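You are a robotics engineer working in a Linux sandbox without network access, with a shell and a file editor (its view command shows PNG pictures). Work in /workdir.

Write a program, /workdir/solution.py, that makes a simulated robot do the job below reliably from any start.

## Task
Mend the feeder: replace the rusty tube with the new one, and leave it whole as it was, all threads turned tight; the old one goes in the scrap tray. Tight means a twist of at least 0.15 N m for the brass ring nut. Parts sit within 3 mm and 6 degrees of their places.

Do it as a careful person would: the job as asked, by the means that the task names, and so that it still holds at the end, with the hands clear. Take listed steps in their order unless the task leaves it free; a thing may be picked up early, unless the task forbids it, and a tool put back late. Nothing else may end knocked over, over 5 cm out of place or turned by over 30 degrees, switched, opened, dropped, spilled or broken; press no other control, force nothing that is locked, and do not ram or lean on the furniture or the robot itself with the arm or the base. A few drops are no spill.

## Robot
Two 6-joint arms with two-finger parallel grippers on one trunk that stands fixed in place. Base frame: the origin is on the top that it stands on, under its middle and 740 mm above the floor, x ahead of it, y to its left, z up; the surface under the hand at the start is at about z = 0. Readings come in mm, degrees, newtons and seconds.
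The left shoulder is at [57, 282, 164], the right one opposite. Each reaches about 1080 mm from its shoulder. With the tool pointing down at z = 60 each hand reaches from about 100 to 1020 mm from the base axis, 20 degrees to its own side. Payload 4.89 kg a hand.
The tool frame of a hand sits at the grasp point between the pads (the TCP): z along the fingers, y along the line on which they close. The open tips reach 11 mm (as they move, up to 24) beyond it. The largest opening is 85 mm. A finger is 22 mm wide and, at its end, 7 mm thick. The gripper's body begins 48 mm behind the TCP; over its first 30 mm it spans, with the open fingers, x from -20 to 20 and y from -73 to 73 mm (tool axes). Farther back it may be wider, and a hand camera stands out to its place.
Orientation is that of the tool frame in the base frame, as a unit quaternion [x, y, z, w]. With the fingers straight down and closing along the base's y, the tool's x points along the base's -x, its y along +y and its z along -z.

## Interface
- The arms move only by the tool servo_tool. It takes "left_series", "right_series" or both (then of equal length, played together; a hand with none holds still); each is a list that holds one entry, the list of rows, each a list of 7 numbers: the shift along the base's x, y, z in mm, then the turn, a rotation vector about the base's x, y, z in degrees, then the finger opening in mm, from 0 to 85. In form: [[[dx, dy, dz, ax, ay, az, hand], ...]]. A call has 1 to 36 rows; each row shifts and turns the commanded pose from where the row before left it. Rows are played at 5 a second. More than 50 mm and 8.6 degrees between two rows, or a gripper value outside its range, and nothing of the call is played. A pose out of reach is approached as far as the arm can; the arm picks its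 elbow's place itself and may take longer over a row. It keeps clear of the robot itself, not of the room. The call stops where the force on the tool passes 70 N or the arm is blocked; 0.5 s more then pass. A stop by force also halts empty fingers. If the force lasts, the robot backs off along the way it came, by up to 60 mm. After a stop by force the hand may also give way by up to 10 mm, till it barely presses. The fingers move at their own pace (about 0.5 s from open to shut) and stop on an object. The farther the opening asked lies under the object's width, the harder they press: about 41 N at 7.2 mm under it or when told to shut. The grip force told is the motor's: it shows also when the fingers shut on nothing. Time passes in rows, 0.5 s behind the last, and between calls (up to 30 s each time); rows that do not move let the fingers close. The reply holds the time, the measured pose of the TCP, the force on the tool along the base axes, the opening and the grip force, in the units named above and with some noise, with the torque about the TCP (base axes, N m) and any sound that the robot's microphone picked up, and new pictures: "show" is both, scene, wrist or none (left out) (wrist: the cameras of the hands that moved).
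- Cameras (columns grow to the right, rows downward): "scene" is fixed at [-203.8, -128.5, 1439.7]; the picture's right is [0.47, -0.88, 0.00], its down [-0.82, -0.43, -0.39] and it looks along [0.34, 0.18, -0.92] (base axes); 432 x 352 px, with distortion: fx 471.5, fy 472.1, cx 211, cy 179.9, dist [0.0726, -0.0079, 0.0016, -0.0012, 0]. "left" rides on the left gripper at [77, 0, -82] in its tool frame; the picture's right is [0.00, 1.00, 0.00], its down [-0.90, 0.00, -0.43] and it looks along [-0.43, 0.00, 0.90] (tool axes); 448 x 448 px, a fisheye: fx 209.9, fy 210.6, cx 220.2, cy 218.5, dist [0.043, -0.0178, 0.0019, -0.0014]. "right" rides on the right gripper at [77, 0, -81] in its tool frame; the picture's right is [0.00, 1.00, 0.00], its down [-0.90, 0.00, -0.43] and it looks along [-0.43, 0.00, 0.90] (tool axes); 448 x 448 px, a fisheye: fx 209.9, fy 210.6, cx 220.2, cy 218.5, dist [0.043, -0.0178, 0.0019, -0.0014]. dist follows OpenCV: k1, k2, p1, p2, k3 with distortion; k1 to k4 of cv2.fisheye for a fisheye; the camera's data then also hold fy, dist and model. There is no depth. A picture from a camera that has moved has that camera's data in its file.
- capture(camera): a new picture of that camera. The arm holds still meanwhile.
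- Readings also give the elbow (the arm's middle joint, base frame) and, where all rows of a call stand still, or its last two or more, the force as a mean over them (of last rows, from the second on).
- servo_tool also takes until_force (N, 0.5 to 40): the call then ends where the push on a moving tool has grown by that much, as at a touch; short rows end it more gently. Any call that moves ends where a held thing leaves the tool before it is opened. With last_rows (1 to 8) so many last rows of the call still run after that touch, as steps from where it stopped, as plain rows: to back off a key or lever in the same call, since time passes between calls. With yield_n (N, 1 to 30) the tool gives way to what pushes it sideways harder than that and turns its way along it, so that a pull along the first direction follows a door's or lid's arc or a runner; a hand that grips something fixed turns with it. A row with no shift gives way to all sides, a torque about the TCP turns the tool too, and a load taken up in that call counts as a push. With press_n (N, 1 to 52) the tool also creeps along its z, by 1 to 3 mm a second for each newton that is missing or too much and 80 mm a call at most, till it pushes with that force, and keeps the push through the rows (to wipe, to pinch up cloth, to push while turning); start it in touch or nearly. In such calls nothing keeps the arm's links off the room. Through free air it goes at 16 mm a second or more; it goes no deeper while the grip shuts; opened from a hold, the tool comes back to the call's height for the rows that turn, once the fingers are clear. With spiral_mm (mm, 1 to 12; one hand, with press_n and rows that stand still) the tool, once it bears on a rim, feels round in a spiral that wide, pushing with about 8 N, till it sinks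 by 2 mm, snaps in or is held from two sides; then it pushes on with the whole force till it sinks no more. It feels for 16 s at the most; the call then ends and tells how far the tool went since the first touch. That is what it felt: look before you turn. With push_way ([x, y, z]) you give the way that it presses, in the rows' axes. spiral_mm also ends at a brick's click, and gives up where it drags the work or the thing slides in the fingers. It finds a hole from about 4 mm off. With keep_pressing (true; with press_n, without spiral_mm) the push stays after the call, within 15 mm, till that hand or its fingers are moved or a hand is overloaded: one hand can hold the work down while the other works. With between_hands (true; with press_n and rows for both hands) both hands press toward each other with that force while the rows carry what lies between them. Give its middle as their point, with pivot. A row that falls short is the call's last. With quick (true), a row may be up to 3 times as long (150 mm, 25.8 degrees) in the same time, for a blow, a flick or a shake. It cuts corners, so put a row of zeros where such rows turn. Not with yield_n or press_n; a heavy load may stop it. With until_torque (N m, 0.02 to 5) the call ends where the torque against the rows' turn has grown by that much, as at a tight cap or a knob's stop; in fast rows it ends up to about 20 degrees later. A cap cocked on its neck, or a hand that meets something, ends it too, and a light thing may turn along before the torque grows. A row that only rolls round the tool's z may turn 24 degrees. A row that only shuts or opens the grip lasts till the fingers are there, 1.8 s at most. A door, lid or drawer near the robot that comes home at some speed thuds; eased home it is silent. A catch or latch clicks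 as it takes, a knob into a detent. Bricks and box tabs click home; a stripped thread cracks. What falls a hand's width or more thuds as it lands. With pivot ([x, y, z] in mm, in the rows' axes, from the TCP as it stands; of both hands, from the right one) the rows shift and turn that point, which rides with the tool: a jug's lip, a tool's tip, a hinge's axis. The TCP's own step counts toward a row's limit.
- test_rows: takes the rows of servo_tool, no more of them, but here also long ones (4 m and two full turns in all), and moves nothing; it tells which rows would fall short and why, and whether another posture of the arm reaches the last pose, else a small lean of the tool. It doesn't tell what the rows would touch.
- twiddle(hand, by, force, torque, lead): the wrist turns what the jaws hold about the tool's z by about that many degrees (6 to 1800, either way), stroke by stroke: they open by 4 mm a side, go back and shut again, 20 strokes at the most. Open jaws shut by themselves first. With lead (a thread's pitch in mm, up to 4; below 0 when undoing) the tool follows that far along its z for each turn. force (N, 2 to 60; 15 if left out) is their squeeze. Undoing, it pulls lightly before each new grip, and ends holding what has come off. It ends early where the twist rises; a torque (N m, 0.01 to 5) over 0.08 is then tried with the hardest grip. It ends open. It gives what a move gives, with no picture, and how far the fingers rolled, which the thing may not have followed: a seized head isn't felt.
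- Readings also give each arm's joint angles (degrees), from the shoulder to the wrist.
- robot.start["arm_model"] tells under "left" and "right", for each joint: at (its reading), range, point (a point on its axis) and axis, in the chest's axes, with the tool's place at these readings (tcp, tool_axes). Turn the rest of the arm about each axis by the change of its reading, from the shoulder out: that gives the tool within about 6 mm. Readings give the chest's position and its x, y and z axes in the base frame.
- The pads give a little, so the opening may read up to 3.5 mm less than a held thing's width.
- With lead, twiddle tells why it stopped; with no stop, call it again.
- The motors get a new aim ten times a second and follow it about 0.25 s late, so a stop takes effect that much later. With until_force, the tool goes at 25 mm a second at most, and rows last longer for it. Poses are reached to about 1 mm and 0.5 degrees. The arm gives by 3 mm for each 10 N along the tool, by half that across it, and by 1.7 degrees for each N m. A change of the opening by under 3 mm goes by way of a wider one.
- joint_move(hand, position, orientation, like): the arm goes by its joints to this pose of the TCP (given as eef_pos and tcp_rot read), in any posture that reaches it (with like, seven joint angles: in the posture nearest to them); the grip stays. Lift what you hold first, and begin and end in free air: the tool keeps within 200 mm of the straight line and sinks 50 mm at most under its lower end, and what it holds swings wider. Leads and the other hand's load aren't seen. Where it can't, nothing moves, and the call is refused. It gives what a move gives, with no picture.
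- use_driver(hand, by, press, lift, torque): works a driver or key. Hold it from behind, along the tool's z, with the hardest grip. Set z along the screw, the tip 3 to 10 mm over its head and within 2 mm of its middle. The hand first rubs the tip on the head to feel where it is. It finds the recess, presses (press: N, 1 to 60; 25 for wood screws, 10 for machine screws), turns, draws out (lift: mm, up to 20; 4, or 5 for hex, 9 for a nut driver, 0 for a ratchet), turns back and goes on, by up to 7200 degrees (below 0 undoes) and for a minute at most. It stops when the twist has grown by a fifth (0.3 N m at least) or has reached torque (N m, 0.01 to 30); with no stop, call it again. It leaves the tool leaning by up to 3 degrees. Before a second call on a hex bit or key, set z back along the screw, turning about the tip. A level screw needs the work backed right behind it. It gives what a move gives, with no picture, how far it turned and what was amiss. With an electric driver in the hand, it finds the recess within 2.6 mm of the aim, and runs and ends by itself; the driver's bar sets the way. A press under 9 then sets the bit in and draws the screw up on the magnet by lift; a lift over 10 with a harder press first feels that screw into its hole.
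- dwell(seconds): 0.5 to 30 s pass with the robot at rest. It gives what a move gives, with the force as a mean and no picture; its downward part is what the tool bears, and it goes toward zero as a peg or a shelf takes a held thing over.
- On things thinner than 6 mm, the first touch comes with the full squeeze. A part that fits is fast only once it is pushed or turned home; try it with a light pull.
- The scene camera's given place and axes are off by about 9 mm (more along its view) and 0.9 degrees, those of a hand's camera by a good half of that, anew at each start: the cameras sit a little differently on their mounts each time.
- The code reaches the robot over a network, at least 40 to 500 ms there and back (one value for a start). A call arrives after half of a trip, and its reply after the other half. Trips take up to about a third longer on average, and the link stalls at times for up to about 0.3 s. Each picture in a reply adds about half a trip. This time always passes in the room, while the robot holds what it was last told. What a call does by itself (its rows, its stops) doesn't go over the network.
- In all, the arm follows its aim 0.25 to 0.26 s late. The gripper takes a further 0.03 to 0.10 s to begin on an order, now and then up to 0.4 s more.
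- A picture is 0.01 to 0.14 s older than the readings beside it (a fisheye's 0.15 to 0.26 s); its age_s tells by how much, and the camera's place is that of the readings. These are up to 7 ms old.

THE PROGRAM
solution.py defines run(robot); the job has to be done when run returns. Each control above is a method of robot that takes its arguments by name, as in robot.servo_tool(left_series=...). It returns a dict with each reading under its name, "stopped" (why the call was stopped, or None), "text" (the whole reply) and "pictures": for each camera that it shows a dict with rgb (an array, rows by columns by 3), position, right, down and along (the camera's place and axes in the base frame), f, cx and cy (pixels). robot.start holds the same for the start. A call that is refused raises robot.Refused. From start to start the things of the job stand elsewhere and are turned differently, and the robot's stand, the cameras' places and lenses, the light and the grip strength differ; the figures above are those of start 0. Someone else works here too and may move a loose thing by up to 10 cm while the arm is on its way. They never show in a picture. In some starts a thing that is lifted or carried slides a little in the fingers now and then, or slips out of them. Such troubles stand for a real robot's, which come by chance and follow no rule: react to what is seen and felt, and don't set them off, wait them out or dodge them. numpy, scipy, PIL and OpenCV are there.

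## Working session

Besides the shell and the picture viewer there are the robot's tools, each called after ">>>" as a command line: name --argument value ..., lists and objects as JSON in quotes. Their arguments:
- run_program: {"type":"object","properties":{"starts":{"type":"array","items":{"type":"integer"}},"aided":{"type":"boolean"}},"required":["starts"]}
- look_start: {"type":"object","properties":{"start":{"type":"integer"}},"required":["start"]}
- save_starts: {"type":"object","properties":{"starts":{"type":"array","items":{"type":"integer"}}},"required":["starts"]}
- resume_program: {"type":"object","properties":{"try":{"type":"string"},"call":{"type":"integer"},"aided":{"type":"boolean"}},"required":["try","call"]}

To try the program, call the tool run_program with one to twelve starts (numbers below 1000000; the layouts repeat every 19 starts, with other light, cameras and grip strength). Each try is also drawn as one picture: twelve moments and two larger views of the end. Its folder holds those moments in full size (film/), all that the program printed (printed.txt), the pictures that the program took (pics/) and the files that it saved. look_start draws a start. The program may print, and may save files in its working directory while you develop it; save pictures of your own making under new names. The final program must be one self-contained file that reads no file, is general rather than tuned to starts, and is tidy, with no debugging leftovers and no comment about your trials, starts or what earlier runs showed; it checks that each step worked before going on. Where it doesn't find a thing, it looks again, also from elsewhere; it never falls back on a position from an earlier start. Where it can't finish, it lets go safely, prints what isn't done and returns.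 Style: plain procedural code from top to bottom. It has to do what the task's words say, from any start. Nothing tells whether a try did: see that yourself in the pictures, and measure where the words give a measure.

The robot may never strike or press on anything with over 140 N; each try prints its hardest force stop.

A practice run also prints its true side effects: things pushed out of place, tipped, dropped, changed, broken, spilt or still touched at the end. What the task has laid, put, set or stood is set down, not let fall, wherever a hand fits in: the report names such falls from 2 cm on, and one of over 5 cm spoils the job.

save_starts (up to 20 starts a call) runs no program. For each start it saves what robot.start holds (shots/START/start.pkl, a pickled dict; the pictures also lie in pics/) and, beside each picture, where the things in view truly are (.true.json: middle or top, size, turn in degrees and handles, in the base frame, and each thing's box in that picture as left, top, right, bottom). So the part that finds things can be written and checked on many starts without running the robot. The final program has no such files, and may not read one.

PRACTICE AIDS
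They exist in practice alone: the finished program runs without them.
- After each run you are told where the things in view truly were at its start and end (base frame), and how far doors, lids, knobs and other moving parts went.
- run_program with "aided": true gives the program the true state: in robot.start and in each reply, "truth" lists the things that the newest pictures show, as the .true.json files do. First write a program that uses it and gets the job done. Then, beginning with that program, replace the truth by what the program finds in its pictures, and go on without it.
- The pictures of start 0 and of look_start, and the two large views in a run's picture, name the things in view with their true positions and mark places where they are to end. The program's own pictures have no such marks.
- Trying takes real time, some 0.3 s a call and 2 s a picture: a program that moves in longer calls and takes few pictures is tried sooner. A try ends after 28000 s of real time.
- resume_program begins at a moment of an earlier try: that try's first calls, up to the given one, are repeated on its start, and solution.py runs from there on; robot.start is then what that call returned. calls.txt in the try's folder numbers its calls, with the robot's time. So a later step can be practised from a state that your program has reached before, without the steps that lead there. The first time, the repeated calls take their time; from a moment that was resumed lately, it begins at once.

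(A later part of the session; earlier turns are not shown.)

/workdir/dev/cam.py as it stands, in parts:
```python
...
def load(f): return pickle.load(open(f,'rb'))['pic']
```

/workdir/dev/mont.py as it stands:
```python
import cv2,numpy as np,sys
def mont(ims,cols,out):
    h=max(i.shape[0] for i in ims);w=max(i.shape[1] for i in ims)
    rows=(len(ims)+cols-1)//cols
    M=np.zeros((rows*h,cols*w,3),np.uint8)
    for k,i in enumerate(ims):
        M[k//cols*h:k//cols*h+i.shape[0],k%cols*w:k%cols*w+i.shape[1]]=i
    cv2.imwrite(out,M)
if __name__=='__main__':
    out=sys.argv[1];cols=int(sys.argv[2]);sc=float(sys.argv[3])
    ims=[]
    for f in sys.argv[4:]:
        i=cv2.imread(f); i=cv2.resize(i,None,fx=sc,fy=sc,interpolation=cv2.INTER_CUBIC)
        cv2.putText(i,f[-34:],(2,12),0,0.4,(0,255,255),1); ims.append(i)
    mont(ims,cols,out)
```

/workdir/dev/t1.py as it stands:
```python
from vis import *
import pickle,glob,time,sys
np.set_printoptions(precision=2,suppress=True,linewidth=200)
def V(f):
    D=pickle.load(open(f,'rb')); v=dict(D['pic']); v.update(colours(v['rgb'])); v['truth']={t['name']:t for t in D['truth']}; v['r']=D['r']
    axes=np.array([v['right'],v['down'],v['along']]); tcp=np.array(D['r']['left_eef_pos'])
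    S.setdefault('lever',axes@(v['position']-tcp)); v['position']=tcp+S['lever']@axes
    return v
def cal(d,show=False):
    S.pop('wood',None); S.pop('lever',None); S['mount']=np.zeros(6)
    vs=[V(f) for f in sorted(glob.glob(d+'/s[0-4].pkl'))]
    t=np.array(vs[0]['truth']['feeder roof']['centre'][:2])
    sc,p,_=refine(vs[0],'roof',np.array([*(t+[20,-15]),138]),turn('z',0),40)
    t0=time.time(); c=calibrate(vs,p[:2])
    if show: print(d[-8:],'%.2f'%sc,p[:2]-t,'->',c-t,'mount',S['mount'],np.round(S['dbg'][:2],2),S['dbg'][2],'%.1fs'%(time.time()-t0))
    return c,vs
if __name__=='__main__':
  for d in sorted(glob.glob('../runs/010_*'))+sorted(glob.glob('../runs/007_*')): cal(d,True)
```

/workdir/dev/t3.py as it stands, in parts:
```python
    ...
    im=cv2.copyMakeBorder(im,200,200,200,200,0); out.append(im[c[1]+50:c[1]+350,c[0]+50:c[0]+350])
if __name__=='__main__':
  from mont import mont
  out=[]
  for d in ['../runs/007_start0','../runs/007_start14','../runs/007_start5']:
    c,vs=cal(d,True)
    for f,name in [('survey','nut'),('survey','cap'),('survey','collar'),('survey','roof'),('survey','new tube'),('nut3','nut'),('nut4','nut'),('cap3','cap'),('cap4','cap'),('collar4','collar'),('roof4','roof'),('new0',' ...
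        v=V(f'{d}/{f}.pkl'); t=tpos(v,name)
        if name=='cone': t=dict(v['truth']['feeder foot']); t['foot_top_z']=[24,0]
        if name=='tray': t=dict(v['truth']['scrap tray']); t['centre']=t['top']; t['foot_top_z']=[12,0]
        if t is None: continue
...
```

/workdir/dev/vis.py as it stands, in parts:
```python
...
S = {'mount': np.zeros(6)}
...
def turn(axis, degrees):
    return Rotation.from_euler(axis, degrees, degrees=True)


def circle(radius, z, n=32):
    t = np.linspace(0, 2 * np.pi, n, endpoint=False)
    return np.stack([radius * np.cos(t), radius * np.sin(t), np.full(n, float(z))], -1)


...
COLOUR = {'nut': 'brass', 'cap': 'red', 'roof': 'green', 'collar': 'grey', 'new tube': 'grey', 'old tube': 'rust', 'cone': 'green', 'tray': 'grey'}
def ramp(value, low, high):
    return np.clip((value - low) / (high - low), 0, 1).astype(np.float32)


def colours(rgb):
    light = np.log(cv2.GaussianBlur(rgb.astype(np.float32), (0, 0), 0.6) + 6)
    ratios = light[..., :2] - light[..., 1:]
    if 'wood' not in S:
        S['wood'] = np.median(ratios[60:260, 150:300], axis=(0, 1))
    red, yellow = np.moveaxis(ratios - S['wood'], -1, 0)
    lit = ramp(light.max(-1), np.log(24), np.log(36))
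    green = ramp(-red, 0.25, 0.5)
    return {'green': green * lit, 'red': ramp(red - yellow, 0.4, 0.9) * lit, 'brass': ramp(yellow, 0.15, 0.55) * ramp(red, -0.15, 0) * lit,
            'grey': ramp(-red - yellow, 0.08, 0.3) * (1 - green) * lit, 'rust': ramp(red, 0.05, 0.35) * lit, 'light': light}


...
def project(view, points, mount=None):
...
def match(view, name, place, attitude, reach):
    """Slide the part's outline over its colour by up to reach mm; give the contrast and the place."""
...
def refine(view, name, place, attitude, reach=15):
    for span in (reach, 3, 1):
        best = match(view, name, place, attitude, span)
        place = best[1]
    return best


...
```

View /workdir/dev/m.png

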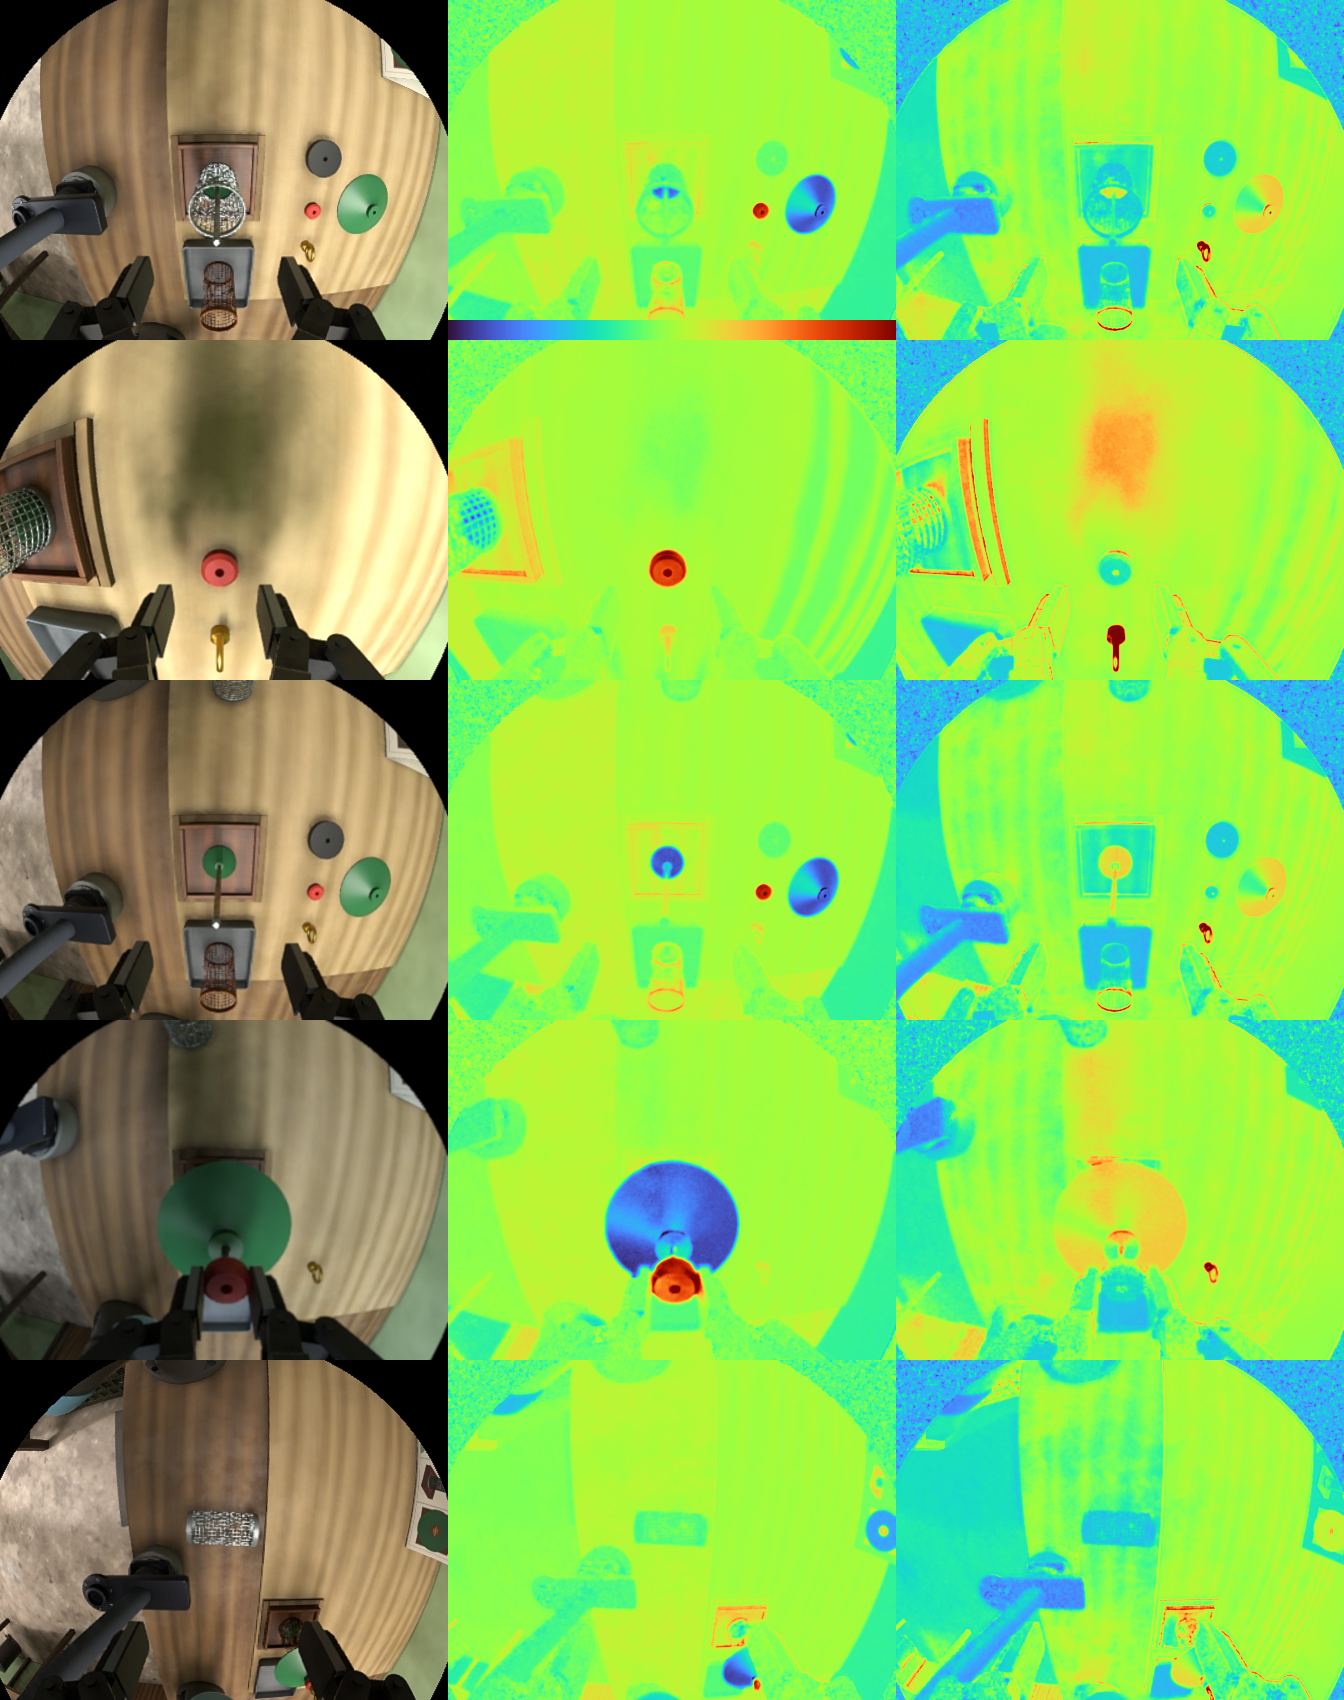

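```bash
cd /workdir/dev; sed -i "s/t\['centre'\]=t\['top'\]/t['centre']=t.get('top',t.get('centre'))/" t3.py; python t3.py | tail -48; python -c "
import pickle; print([t for t in pickle.load(open('../runs/007_start0/s2.pkl','rb'))['truth'] if 'tray' in t['name']])"
```

```text
   s2 tray 0.70 [-0.57 -2.96] 90 
   s1 nut 0.47 [-0.04 -1.33] 90 -90.0
   s3 nut 0.67 [0.15 0.37] 90 -90.0
   s4 nut 0.60 [-0.05  0.64] 90 -90.0
_start14 0.81 [-4.31 -3.1 ] -> [-0.29  0.01] mount [ 2.24 -0.82 -7.07 -0.27 -0.56  0.05] [0.03 0.11] [83, 83, 87, 75, 85] 0.1s
   survey nut 0.57 [-0.26 -0.3 ] 102 -90.0
   survey cap 0.53 [ 0.69 -0.09] 0 
   survey collar 0.86 [0.35 0.14] 0 
   survey roof 0.93 [ 0.56 -0.2 ] 0 
   survey new tube 0.71 [-0.81 -0.71] 0 
   nut3 nut 0.84 [-0.25 -0.36] 90 -90.0
   nut4 nut 0.81 [-0.09 -0.6 ] 90 -90.0
   cap3 cap 0.76 [ 0.03 -0.45] 0 
   cap4 cap 0.74 [ 0.   -0.58] 0 
   collar4 collar 0.88 [ 0.02 -1.07] 0 
   roof4 roof 0.94 [ 0.02 -0.74] 0 
   new0 new tube 0.60 [-0.48 -0.97] 0 
   new1 new tube 0.48 [-0.43 -1.49] 0 
   new3 new tube 0.45 [-0.29 -1.79] 0 
   tube_old3 old tube 0.18 [-0.53 -1.23] 0 
   bare old tube 0.22 [-0.74 -1.73] 0 
   bare cone 0.80 [ 0.15 -1.66] 0 
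   s2 tray 0.69 [-0.26 -3.04] 90 
   s1 nut 0.42 [-0.48 -0.71] 90 -90.0
   s3 nut 0.68 [-0.11  0.64] 90 -90.0
   s4 nut 0.62 [-0.25  0.89] 90 -90.0
7_start5 0.79 [ 0.38 -4.21] -> [-0.05 -0.25] mount [ 3.17 -3.34 -4.32 -0.15  0.23  0.76] [0.11 0.14] [83, 88, 87, 76, 87] 0.1s
   survey nut 0.48 [-0.26 -0.22] 102 -90.0
   survey cap 0.57 [0.75 1.44] 0 
   survey collar 0.88 [-0.18  1.39] 0 
   survey roof 0.93 [0.64 0.83] 0 
   survey new tube 0.65 [-1.1   1.69] 0 
   nut3 nut 0.81 [ 0.12 -0.63] 90 -90.0
   nut4 nut 0.82 [ 0.11 -0.85] 90 -90.0
   cap3 cap 0.78 [ 0.46 -0.63] 0 
   cap4 cap 0.79 [ 0.5  -0.72] 0 
   collar4 collar 0.89 [-0.33 -1.24] 0 
   roof4 roof 0.94 [ 0.15 -0.42] 0 
   new0 new tube 0.50 [-0.32 -0.93] 0 
   new1 new tube 0.40 [ 0.19 -1.65] 0 
   new3 new tube 0.17 [ -1.15 -10.43] 0 
   tube_old3 old tube 0.17 [ 0.01 -1.55] 0 
   bare old tube 0.19 [ 0.23 -3.8 ] 0 
   bare cone 0.82 [ 0.16 -1.49] 0 
   s2 tray 0.63 [ 2.12 -2.9 ] 90 
   s1 nut 0.55 [-0.03 -0.53] 90 -90.0
   s3 nut 0.68 [0.49 0.42] 90 -90.0
   s4 nut 0.61 [-0.04  0.5 ] 90 -90.0
[{'name': 'scrap tray', 'top': [225.0, -158.0, 16.0], 'size': [144.0, 114.0], 'yaw': -90.0}, {'name': 'scrap tray', 'centre': [225.0, -158.0, 27.0], 'size': [150.0, 120.0, 30.0], 'yaw': -90.0, 'tilt': 0, 'foot_top_z': [12.0, 42.0]}]
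```

View /workdir/dev/m.png

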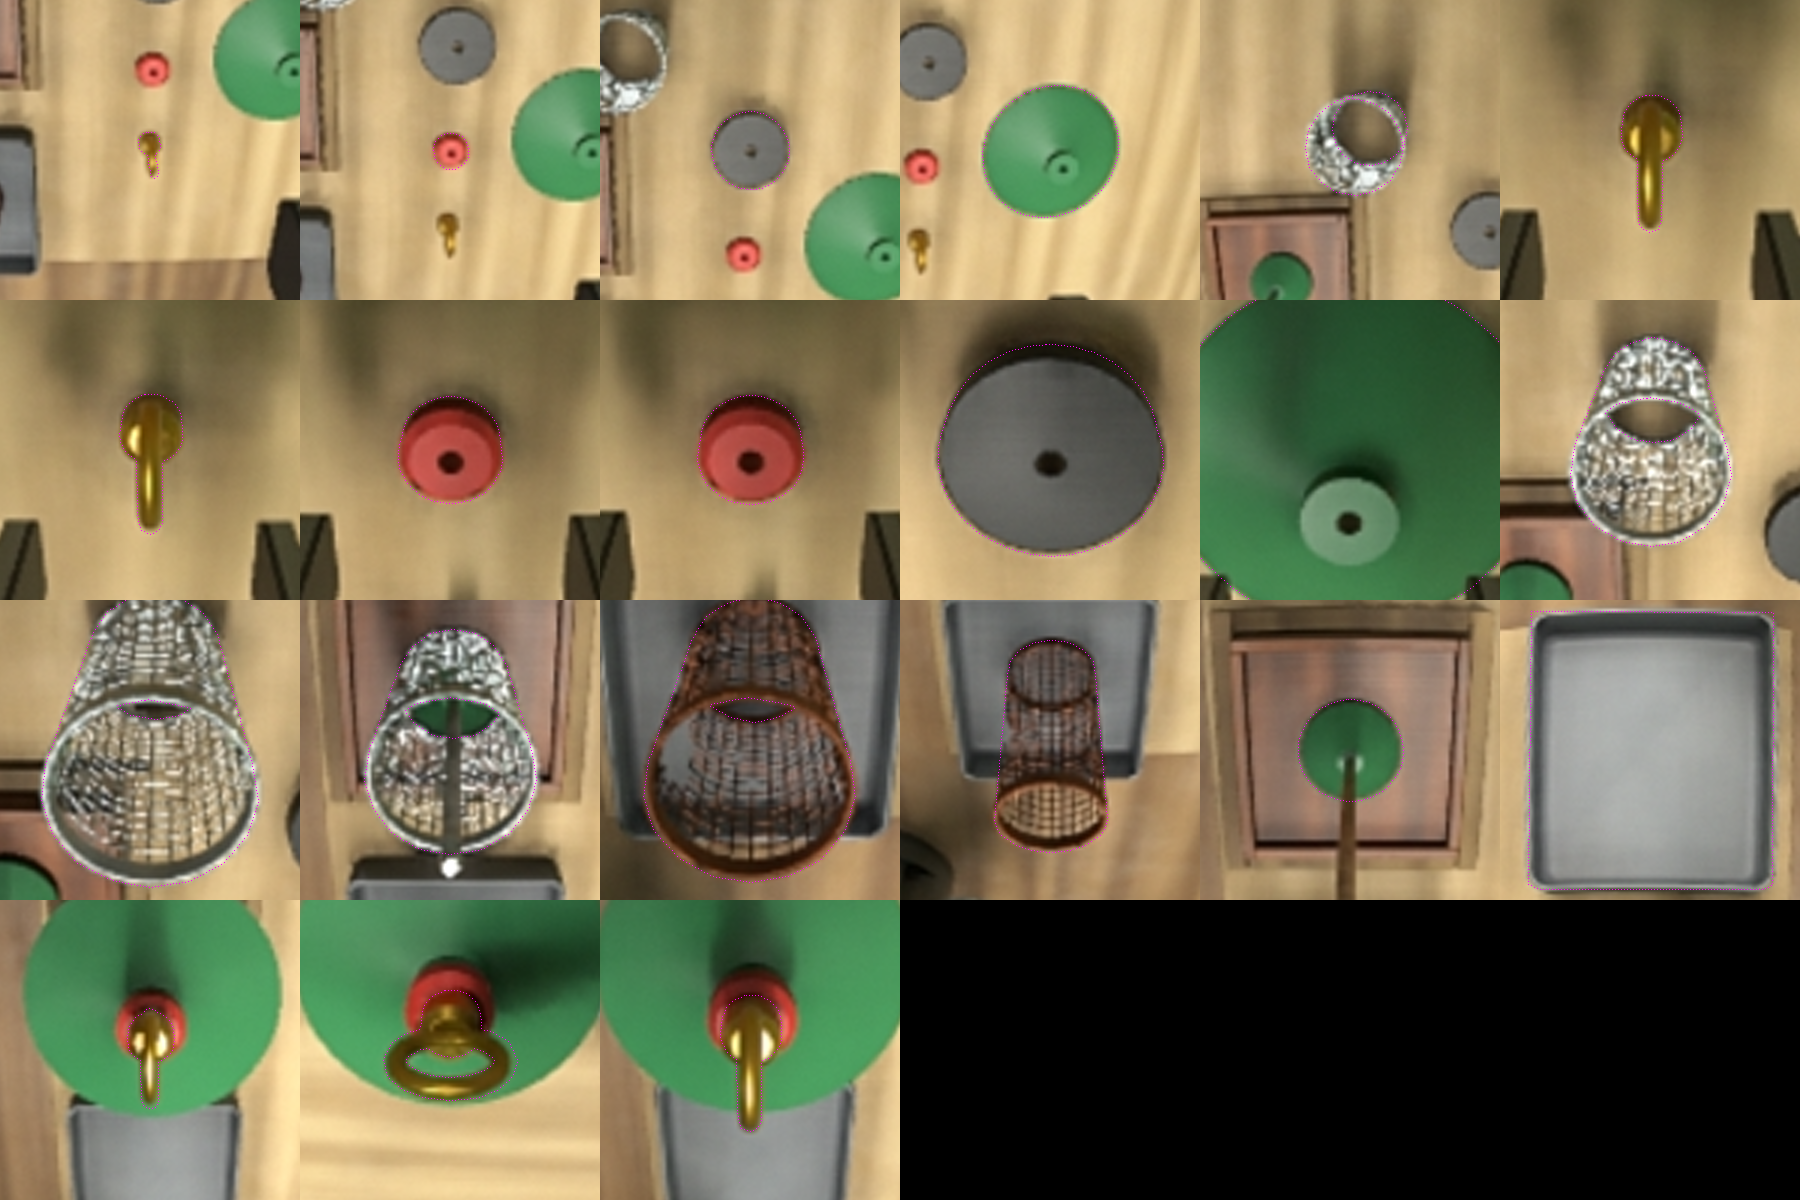

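```bash
cd /workdir/dev; cat > t4.py <<'E'
from t3 import *
from mont import mont
def rect(v,c,z,half=14,res=0.16):
    a=np.arange(half,-half,-res)
    P=np.stack(np.broadcast_arrays(c[0]-a[None,:],c[1]+a[:,None],z+0*a[:,None]),-1)
    uv=project(v,P).astype(np.float32); return cv2.remap(v['rgb'],uv[...,0],uv[...,1],cv2.INTER_CUBIC)[...,::-1].copy()
if __name__=='__main__':
  out=[]
  for d in ['../runs/007_start0','../runs/007_start14','../runs/007_start5','../runs/007_start9']:
    c,vs=cal(d)
    for f in 'n0 cap0 roof0 collar0 tube0 bare new3 collar6 roof6 cap6'.split():
        v=V(f'{d}/{f}.pkl'); t=v['truth'].get('feeder foot',{'centre':c})['centre']
        im=rect(v,t,193); cv2.circle(im,(87,87),19,(255,0,255),1); cv2.putText(im,f,(2,12),0,.45,(0,255,255),1); out.append(im)
  for d in ['../runs/007_start0','../runs/007_start14','../runs/007_start5','../runs/007_start9']:
    c,vs=cal(d)
    for f,dz in [('cap2',13),('cap5',13),('roof2',16),('roof5',16),('collar2',9.5),('collar5',9.5),('n0',30),('nut5',30),('new2',11),('tube2',10)]:
        v=V(f'{d}/{f}.pkl'); p=np.array(v['r']['left_eef_pos'])
        im=rect(v,p,p[2]-dz) if 'n' not in f and 'tube' not in f else rect(v,p,p[2]-dz,42,.48); cv2.circle(im,(87,87),2,(255,0,255),1); cv2.putText(im,f,(2,12),0,.45,(0,255,255),1); out.append(im)
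  mont(out,10,'m.png')
E
python t4.py
```

```text
(no output)
```

View /workdir/dev/m.png

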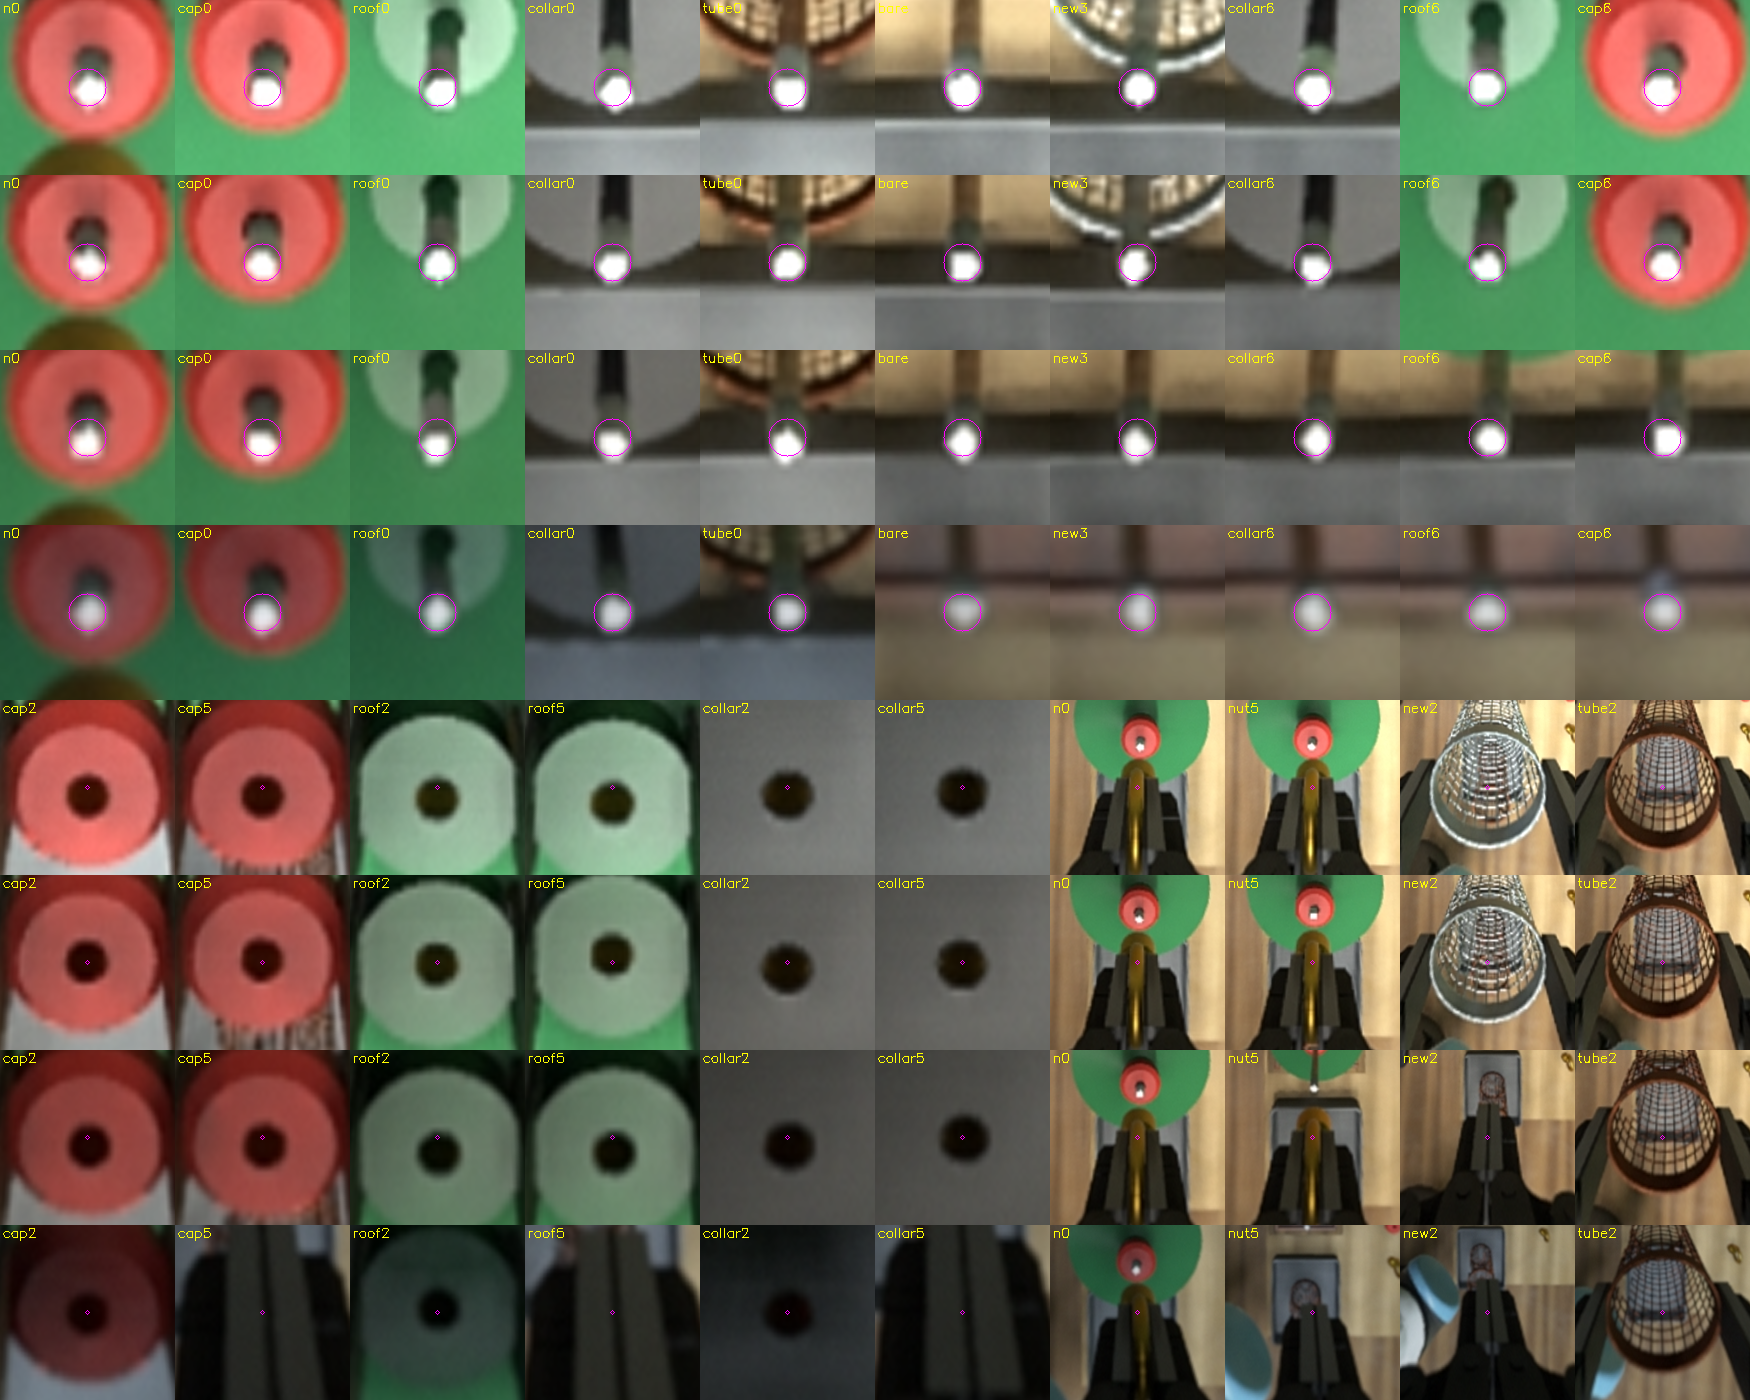

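```bash
cd /workdir/dev; cat > t5.py <<'E'
from t3 import *
from mont import mont
out=[]
for d in ['../runs/010_start30','../runs/010_start49']:
    c,vs=cal(d)
    for f in ('t0','t1'):
        v=V(f'{d}/{f}.pkl'); t=v['truth']['new tube']; print(t)
        a=np.arange(-75,75,.25); th=np.radians(np.arange(-20,110,.6))
        P=np.stack(np.broadcast_arrays(t['centre'][0]+a[None,:],t['centre'][1]+28*np.sin(th)[:,None],28+28*np.cos(th)[:,None]),-1)
        uv=project(v,P).astype(np.float32); out.append(cv2.remap(v['rgb'],uv[...,0],uv[...,1],cv2.INTER_CUBIC)[...,::-1].copy())
        out.append(cv2.resize(v['rgb'][60:300,60:360,::-1],None,fx=2,fy=2,interpolation=cv2.INTER_CUBIC)[:440])
d='../runs/007_start14'; c,vs=cal(d)
for f in ('s3','s2'):
    v=V(f'{d}/{f}.pkl'); t=v['truth']['new tube']; b=np.arctan2(*(v['position']-t['centre'])[1::-1]); th=b+np.radians(np.arange(-65,65,.6))
    P=np.stack(np.broadcast_arrays(t['centre'][0]+28*np.cos(th)[:,None],t['centre'][1]+28*np.sin(th)[:,None],69+a[None,:]),-1)
    uv=project(v,P).astype(np.float32); out.append(cv2.remap(v['rgb'],uv[...,0],uv[...,1],cv2.INTER_CUBIC)[...,::-1].copy())
mont([out[i] for i in (0,2,8,4,6,9)],3,'m.png'); mont([out[i] for i in (3,7)],2,'m2.png')
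a=cv2.imread('m.png'); b=cv2.imread('m2.png'); mont([a,b],1,'m.png')
E
python t5.py
```

```text
{'name': 'new tube', 'centre': [124.0, 84.0, 27.0], 'size': [56.0, 55.0, 114.0], 'yaw': -93.0, 'tilt': 90, 'foot_top_z': [0.0, 55.0]}
{'name': 'new tube', 'centre': [124.0, 84.0, 27.0], 'size': [56.0, 55.0, 114.0], 'yaw': -93.0, 'tilt': 90, 'foot_top_z': [0.0, 55.0]}
{'name': 'new tube', 'centre': [124.0, 84.0, 27.0], 'size': [56.0, 55.0, 114.0], 'yaw': -93.0, 'tilt': 90, 'foot_top_z': [0.0, 55.0]}
{'name': 'new tube', 'centre': [124.0, 84.0, 27.0], 'size': [56.0, 55.0, 114.0], 'yaw': -93.0, 'tilt': 90, 'foot_top_z': [0.0, 55.0]}
```

View /workdir/dev/m.png

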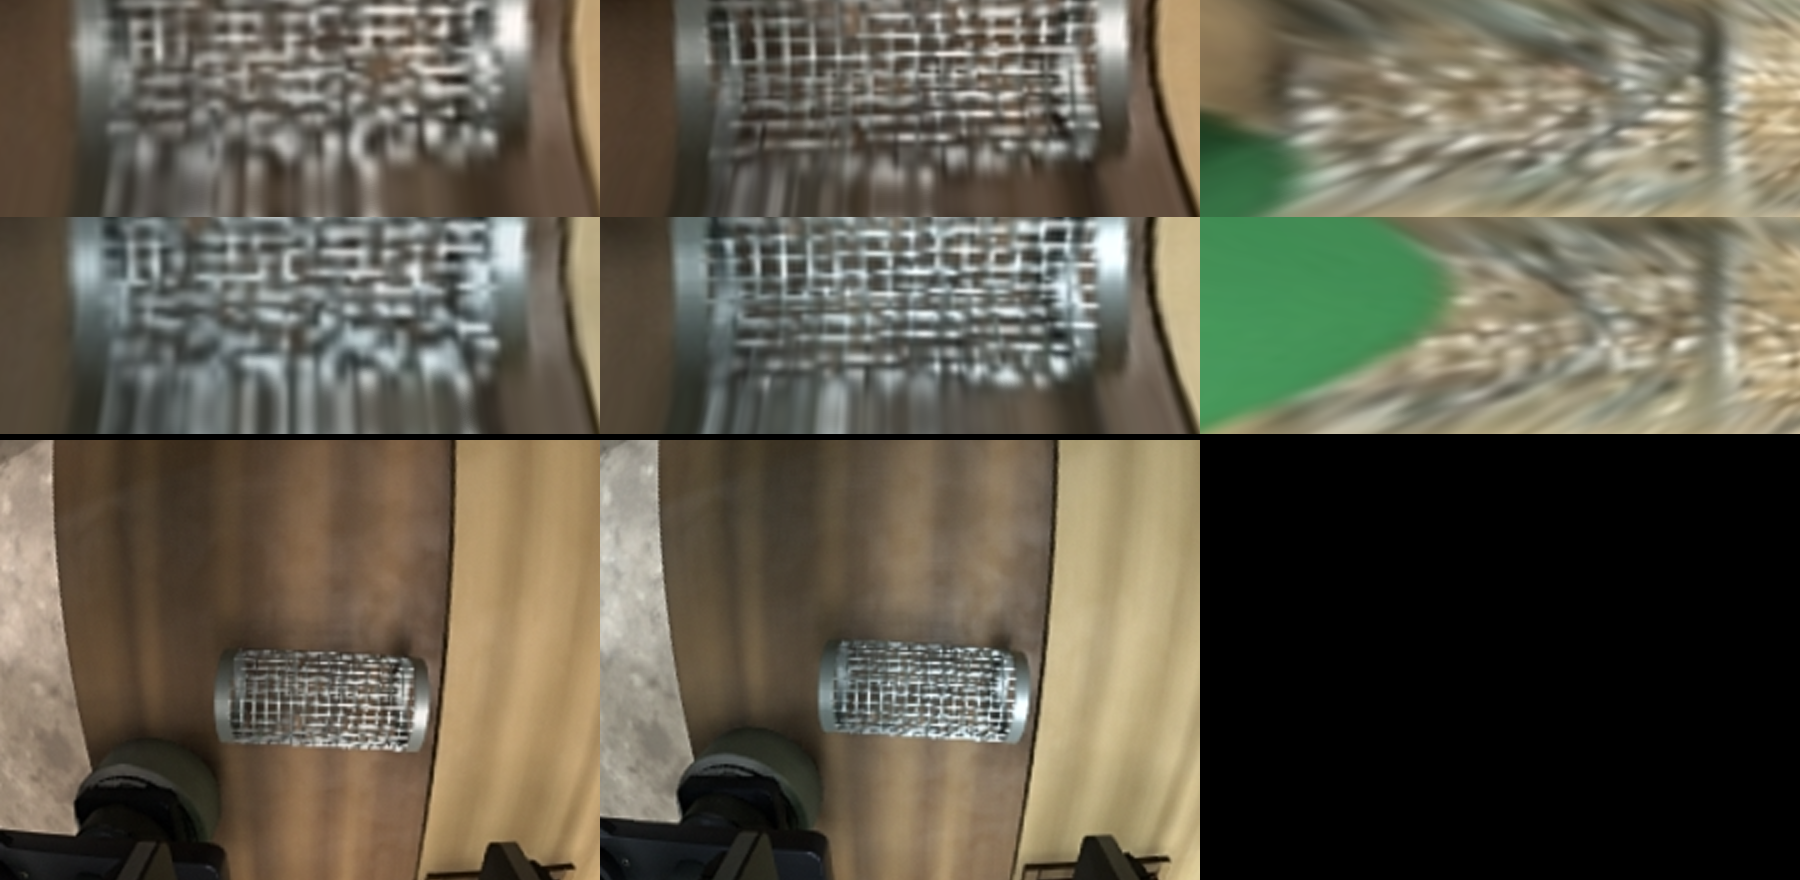

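```bash
cd /workdir/dev; python - <<'E'
s=open('vis.py').read()
s=s.replace("""    return {'green'""","""    level = light.mean(-1)
    rough = cv2.medianBlur(np.abs(cv2.Laplacian(level, cv2.CV_32F)), 5)
    grey = ramp(-red - yellow, 0.08, 0.3) * (1 - green) * lit
    S['rough']=rough
    return {'mesh': grey * ramp(cv2.dilate(rough, np.ones((3, 3))), 0.03, 0.07), 'green'""")
open('vis.py','w').write(s)
E
cat > t6.py <<'E'
from t3 import *
import vis
from mont import mont
def scan(v,name,atts,lift):
    res=[]
    for x in range(100,560,60):
        for y in range(-380,440,60):
            p=np.array([x,y,12.+lift]); u=project(v,p)
            if np.hypot(*(u-220))>190 or u[1]>300: continue
            for a in atts:
                q=p-a.apply([0,0,57])*(lift>0)
                res.append(match(v,name,q,a,35))
    return res
out=[]
for d in sorted(glob.glob('../runs/010_*'))+sorted(glob.glob('../runs/007_*')):
    c,vs=cal(d); v=vs[0]; t=np.array(v['truth']['new tube']['centre']); line=d[-7:]
    for col in ('grey','mesh'):
        COLOUR['new tube']=col; t0=time.time()
        for atts,lift in (([turn('z',0)],0),([turn('yz',[90,h]) for h in range(0,180,30)],22)):
            res=scan(v,'new tube',atts,lift); res.sort(key=lambda r:-r[0])
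            mid=lambda r:r[1]+r[2].apply([0,0,57])
            tr=[refine(v,'new tube',r[1],r[2]) for r in res if np.linalg.norm((mid(r)-t)[:2])<45][:3]; fa=[r for r in res if np.linalg.norm((mid(r)-t)[:2])>90][0]
            line+=' | %s T%.2f F%.2f %s'%(col if not lift else 'ly',max(r[0] for r in tr),fa[0],mid(fa)[:2].astype(int))
    print(line,'%.1fs'%(time.time()-t0))
    out.append(np.dstack([v['mesh']*255,v['mesh']*255,v['grey']*255]).astype(np.uint8)[:300])
mont(out,4,'m.png')
E
python t6.py
```

```text
start20 | grey T0.71 F0.48 [ 262 -124] | ly T0.53 F0.59 [ 257 -157] | mesh T0.71 F0.36 [  77 -187] | ly T0.53 F0.46 [ 225 -208] 1.1s
start21 | grey T0.67 F0.58 [ 263 -173] | ly T0.44 F0.58 [ 258 -209] | mesh T0.67 F0.31 [  50 -218] | ly T0.44 F0.51 [ 225 -257] 1.3s
start22 | grey T0.70 F0.48 [ 262 -124] | ly T0.32 F0.59 [ 259 -156] | mesh T0.70 F0.33 [  85 -210] | ly T0.32 F0.46 [ 226 -206] 1.3s
start23 | grey T0.62 F0.57 [ 263 -172] | ly T0.52 F0.57 [ 259 -208] | mesh T0.59 F0.34 [  64 -235] | ly T0.51 F0.47 [ 227 -257] 1.2s
start25 | grey T0.67 F0.47 [ 262 -124] | ly T0.31 F0.59 [ 258 -156] | mesh T0.65 F0.38 [  44 -244] | ly T0.30 F0.44 [ 225 -208] 1.3s
start27 | grey T0.70 F0.42 [264 -92] | ly T0.52 F0.55 [ 226 -152] | mesh T0.70 F0.39 [  73 -268] | ly T0.52 F0.42 [ 226 -156] 1.2s
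start29 | grey T0.66 F0.53 [ 261 -124] | ly T0.36 F0.59 [ 257 -158] | mesh T0.67 F0.36 [  95 -381] | ly T0.36 F0.42 [ 225 -207] 1.3s
start30 | grey T0.53 F0.38 [ 311 -265] | ly T0.82 F0.40 [ 311 -316] | mesh T0.53 F0.29 [ 313 -264] | ly T0.82 F0.29 [566 126] 1.3s
start32 | grey T0.68 F0.44 [ 264 -134] | ly T0.29 F0.57 [ 257 -156] | mesh T0.68 F0.32 [  89 -170] | ly T0.29 F0.47 [ 226 -207] 1.5s
start34 | grey T0.70 F0.51 [ 260 -124] | ly T0.52 F0.58 [ 256 -159] | mesh T0.70 F0.36 [  41 -261] | ly T0.52 F0.46 [ 224 -208] 1.6s
start36 | grey T0.70 F0.47 [ 262 -123] | ly T0.30 F0.59 [ 258 -156] | mesh T0.70 F0.34 [  61 -198] | ly T0.30 F0.47 [ 226 -204] 1.5s
start49 | grey T0.53 F0.38 [ 310 -262] | ly T0.80 F0.63 [ 276 -343] | mesh T0.53 F0.30 [  40 -255] | ly T0.82 F0.45 [ 276 -345] 1.3s
_start0 | grey T0.69 F0.45 [ 265 -130] | ly T0.50 F0.59 [ 258 -157] | mesh T0.69 F0.28 [  52 -184] | ly T0.50 F0.47 [ 226 -208] 1.3s
start14 | grey T0.72 F0.49 [ 261 -123] | ly T0.30 F0.59 [ 258 -156] | mesh T0.72 F0.33 [  62 -230] | ly T0.30 F0.46 [ 226 -204] 1.3s
_start5 | grey T0.64 F0.42 [265 -92] | ly T0.48 F0.56 [ 227 -155] | mesh T0.64 F0.39 [  43 -257] | ly T0.48 F0.46 [ 226 -157] 1.2s
_start9 | grey T0.66 F0.36 [ 309 -262] | ly T0.40 F0.40 [ 312 -316] | mesh T0.66 F0.25 [  82 -210] | ly T0.40 F0.27 [  68 -232] 1.3s
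```

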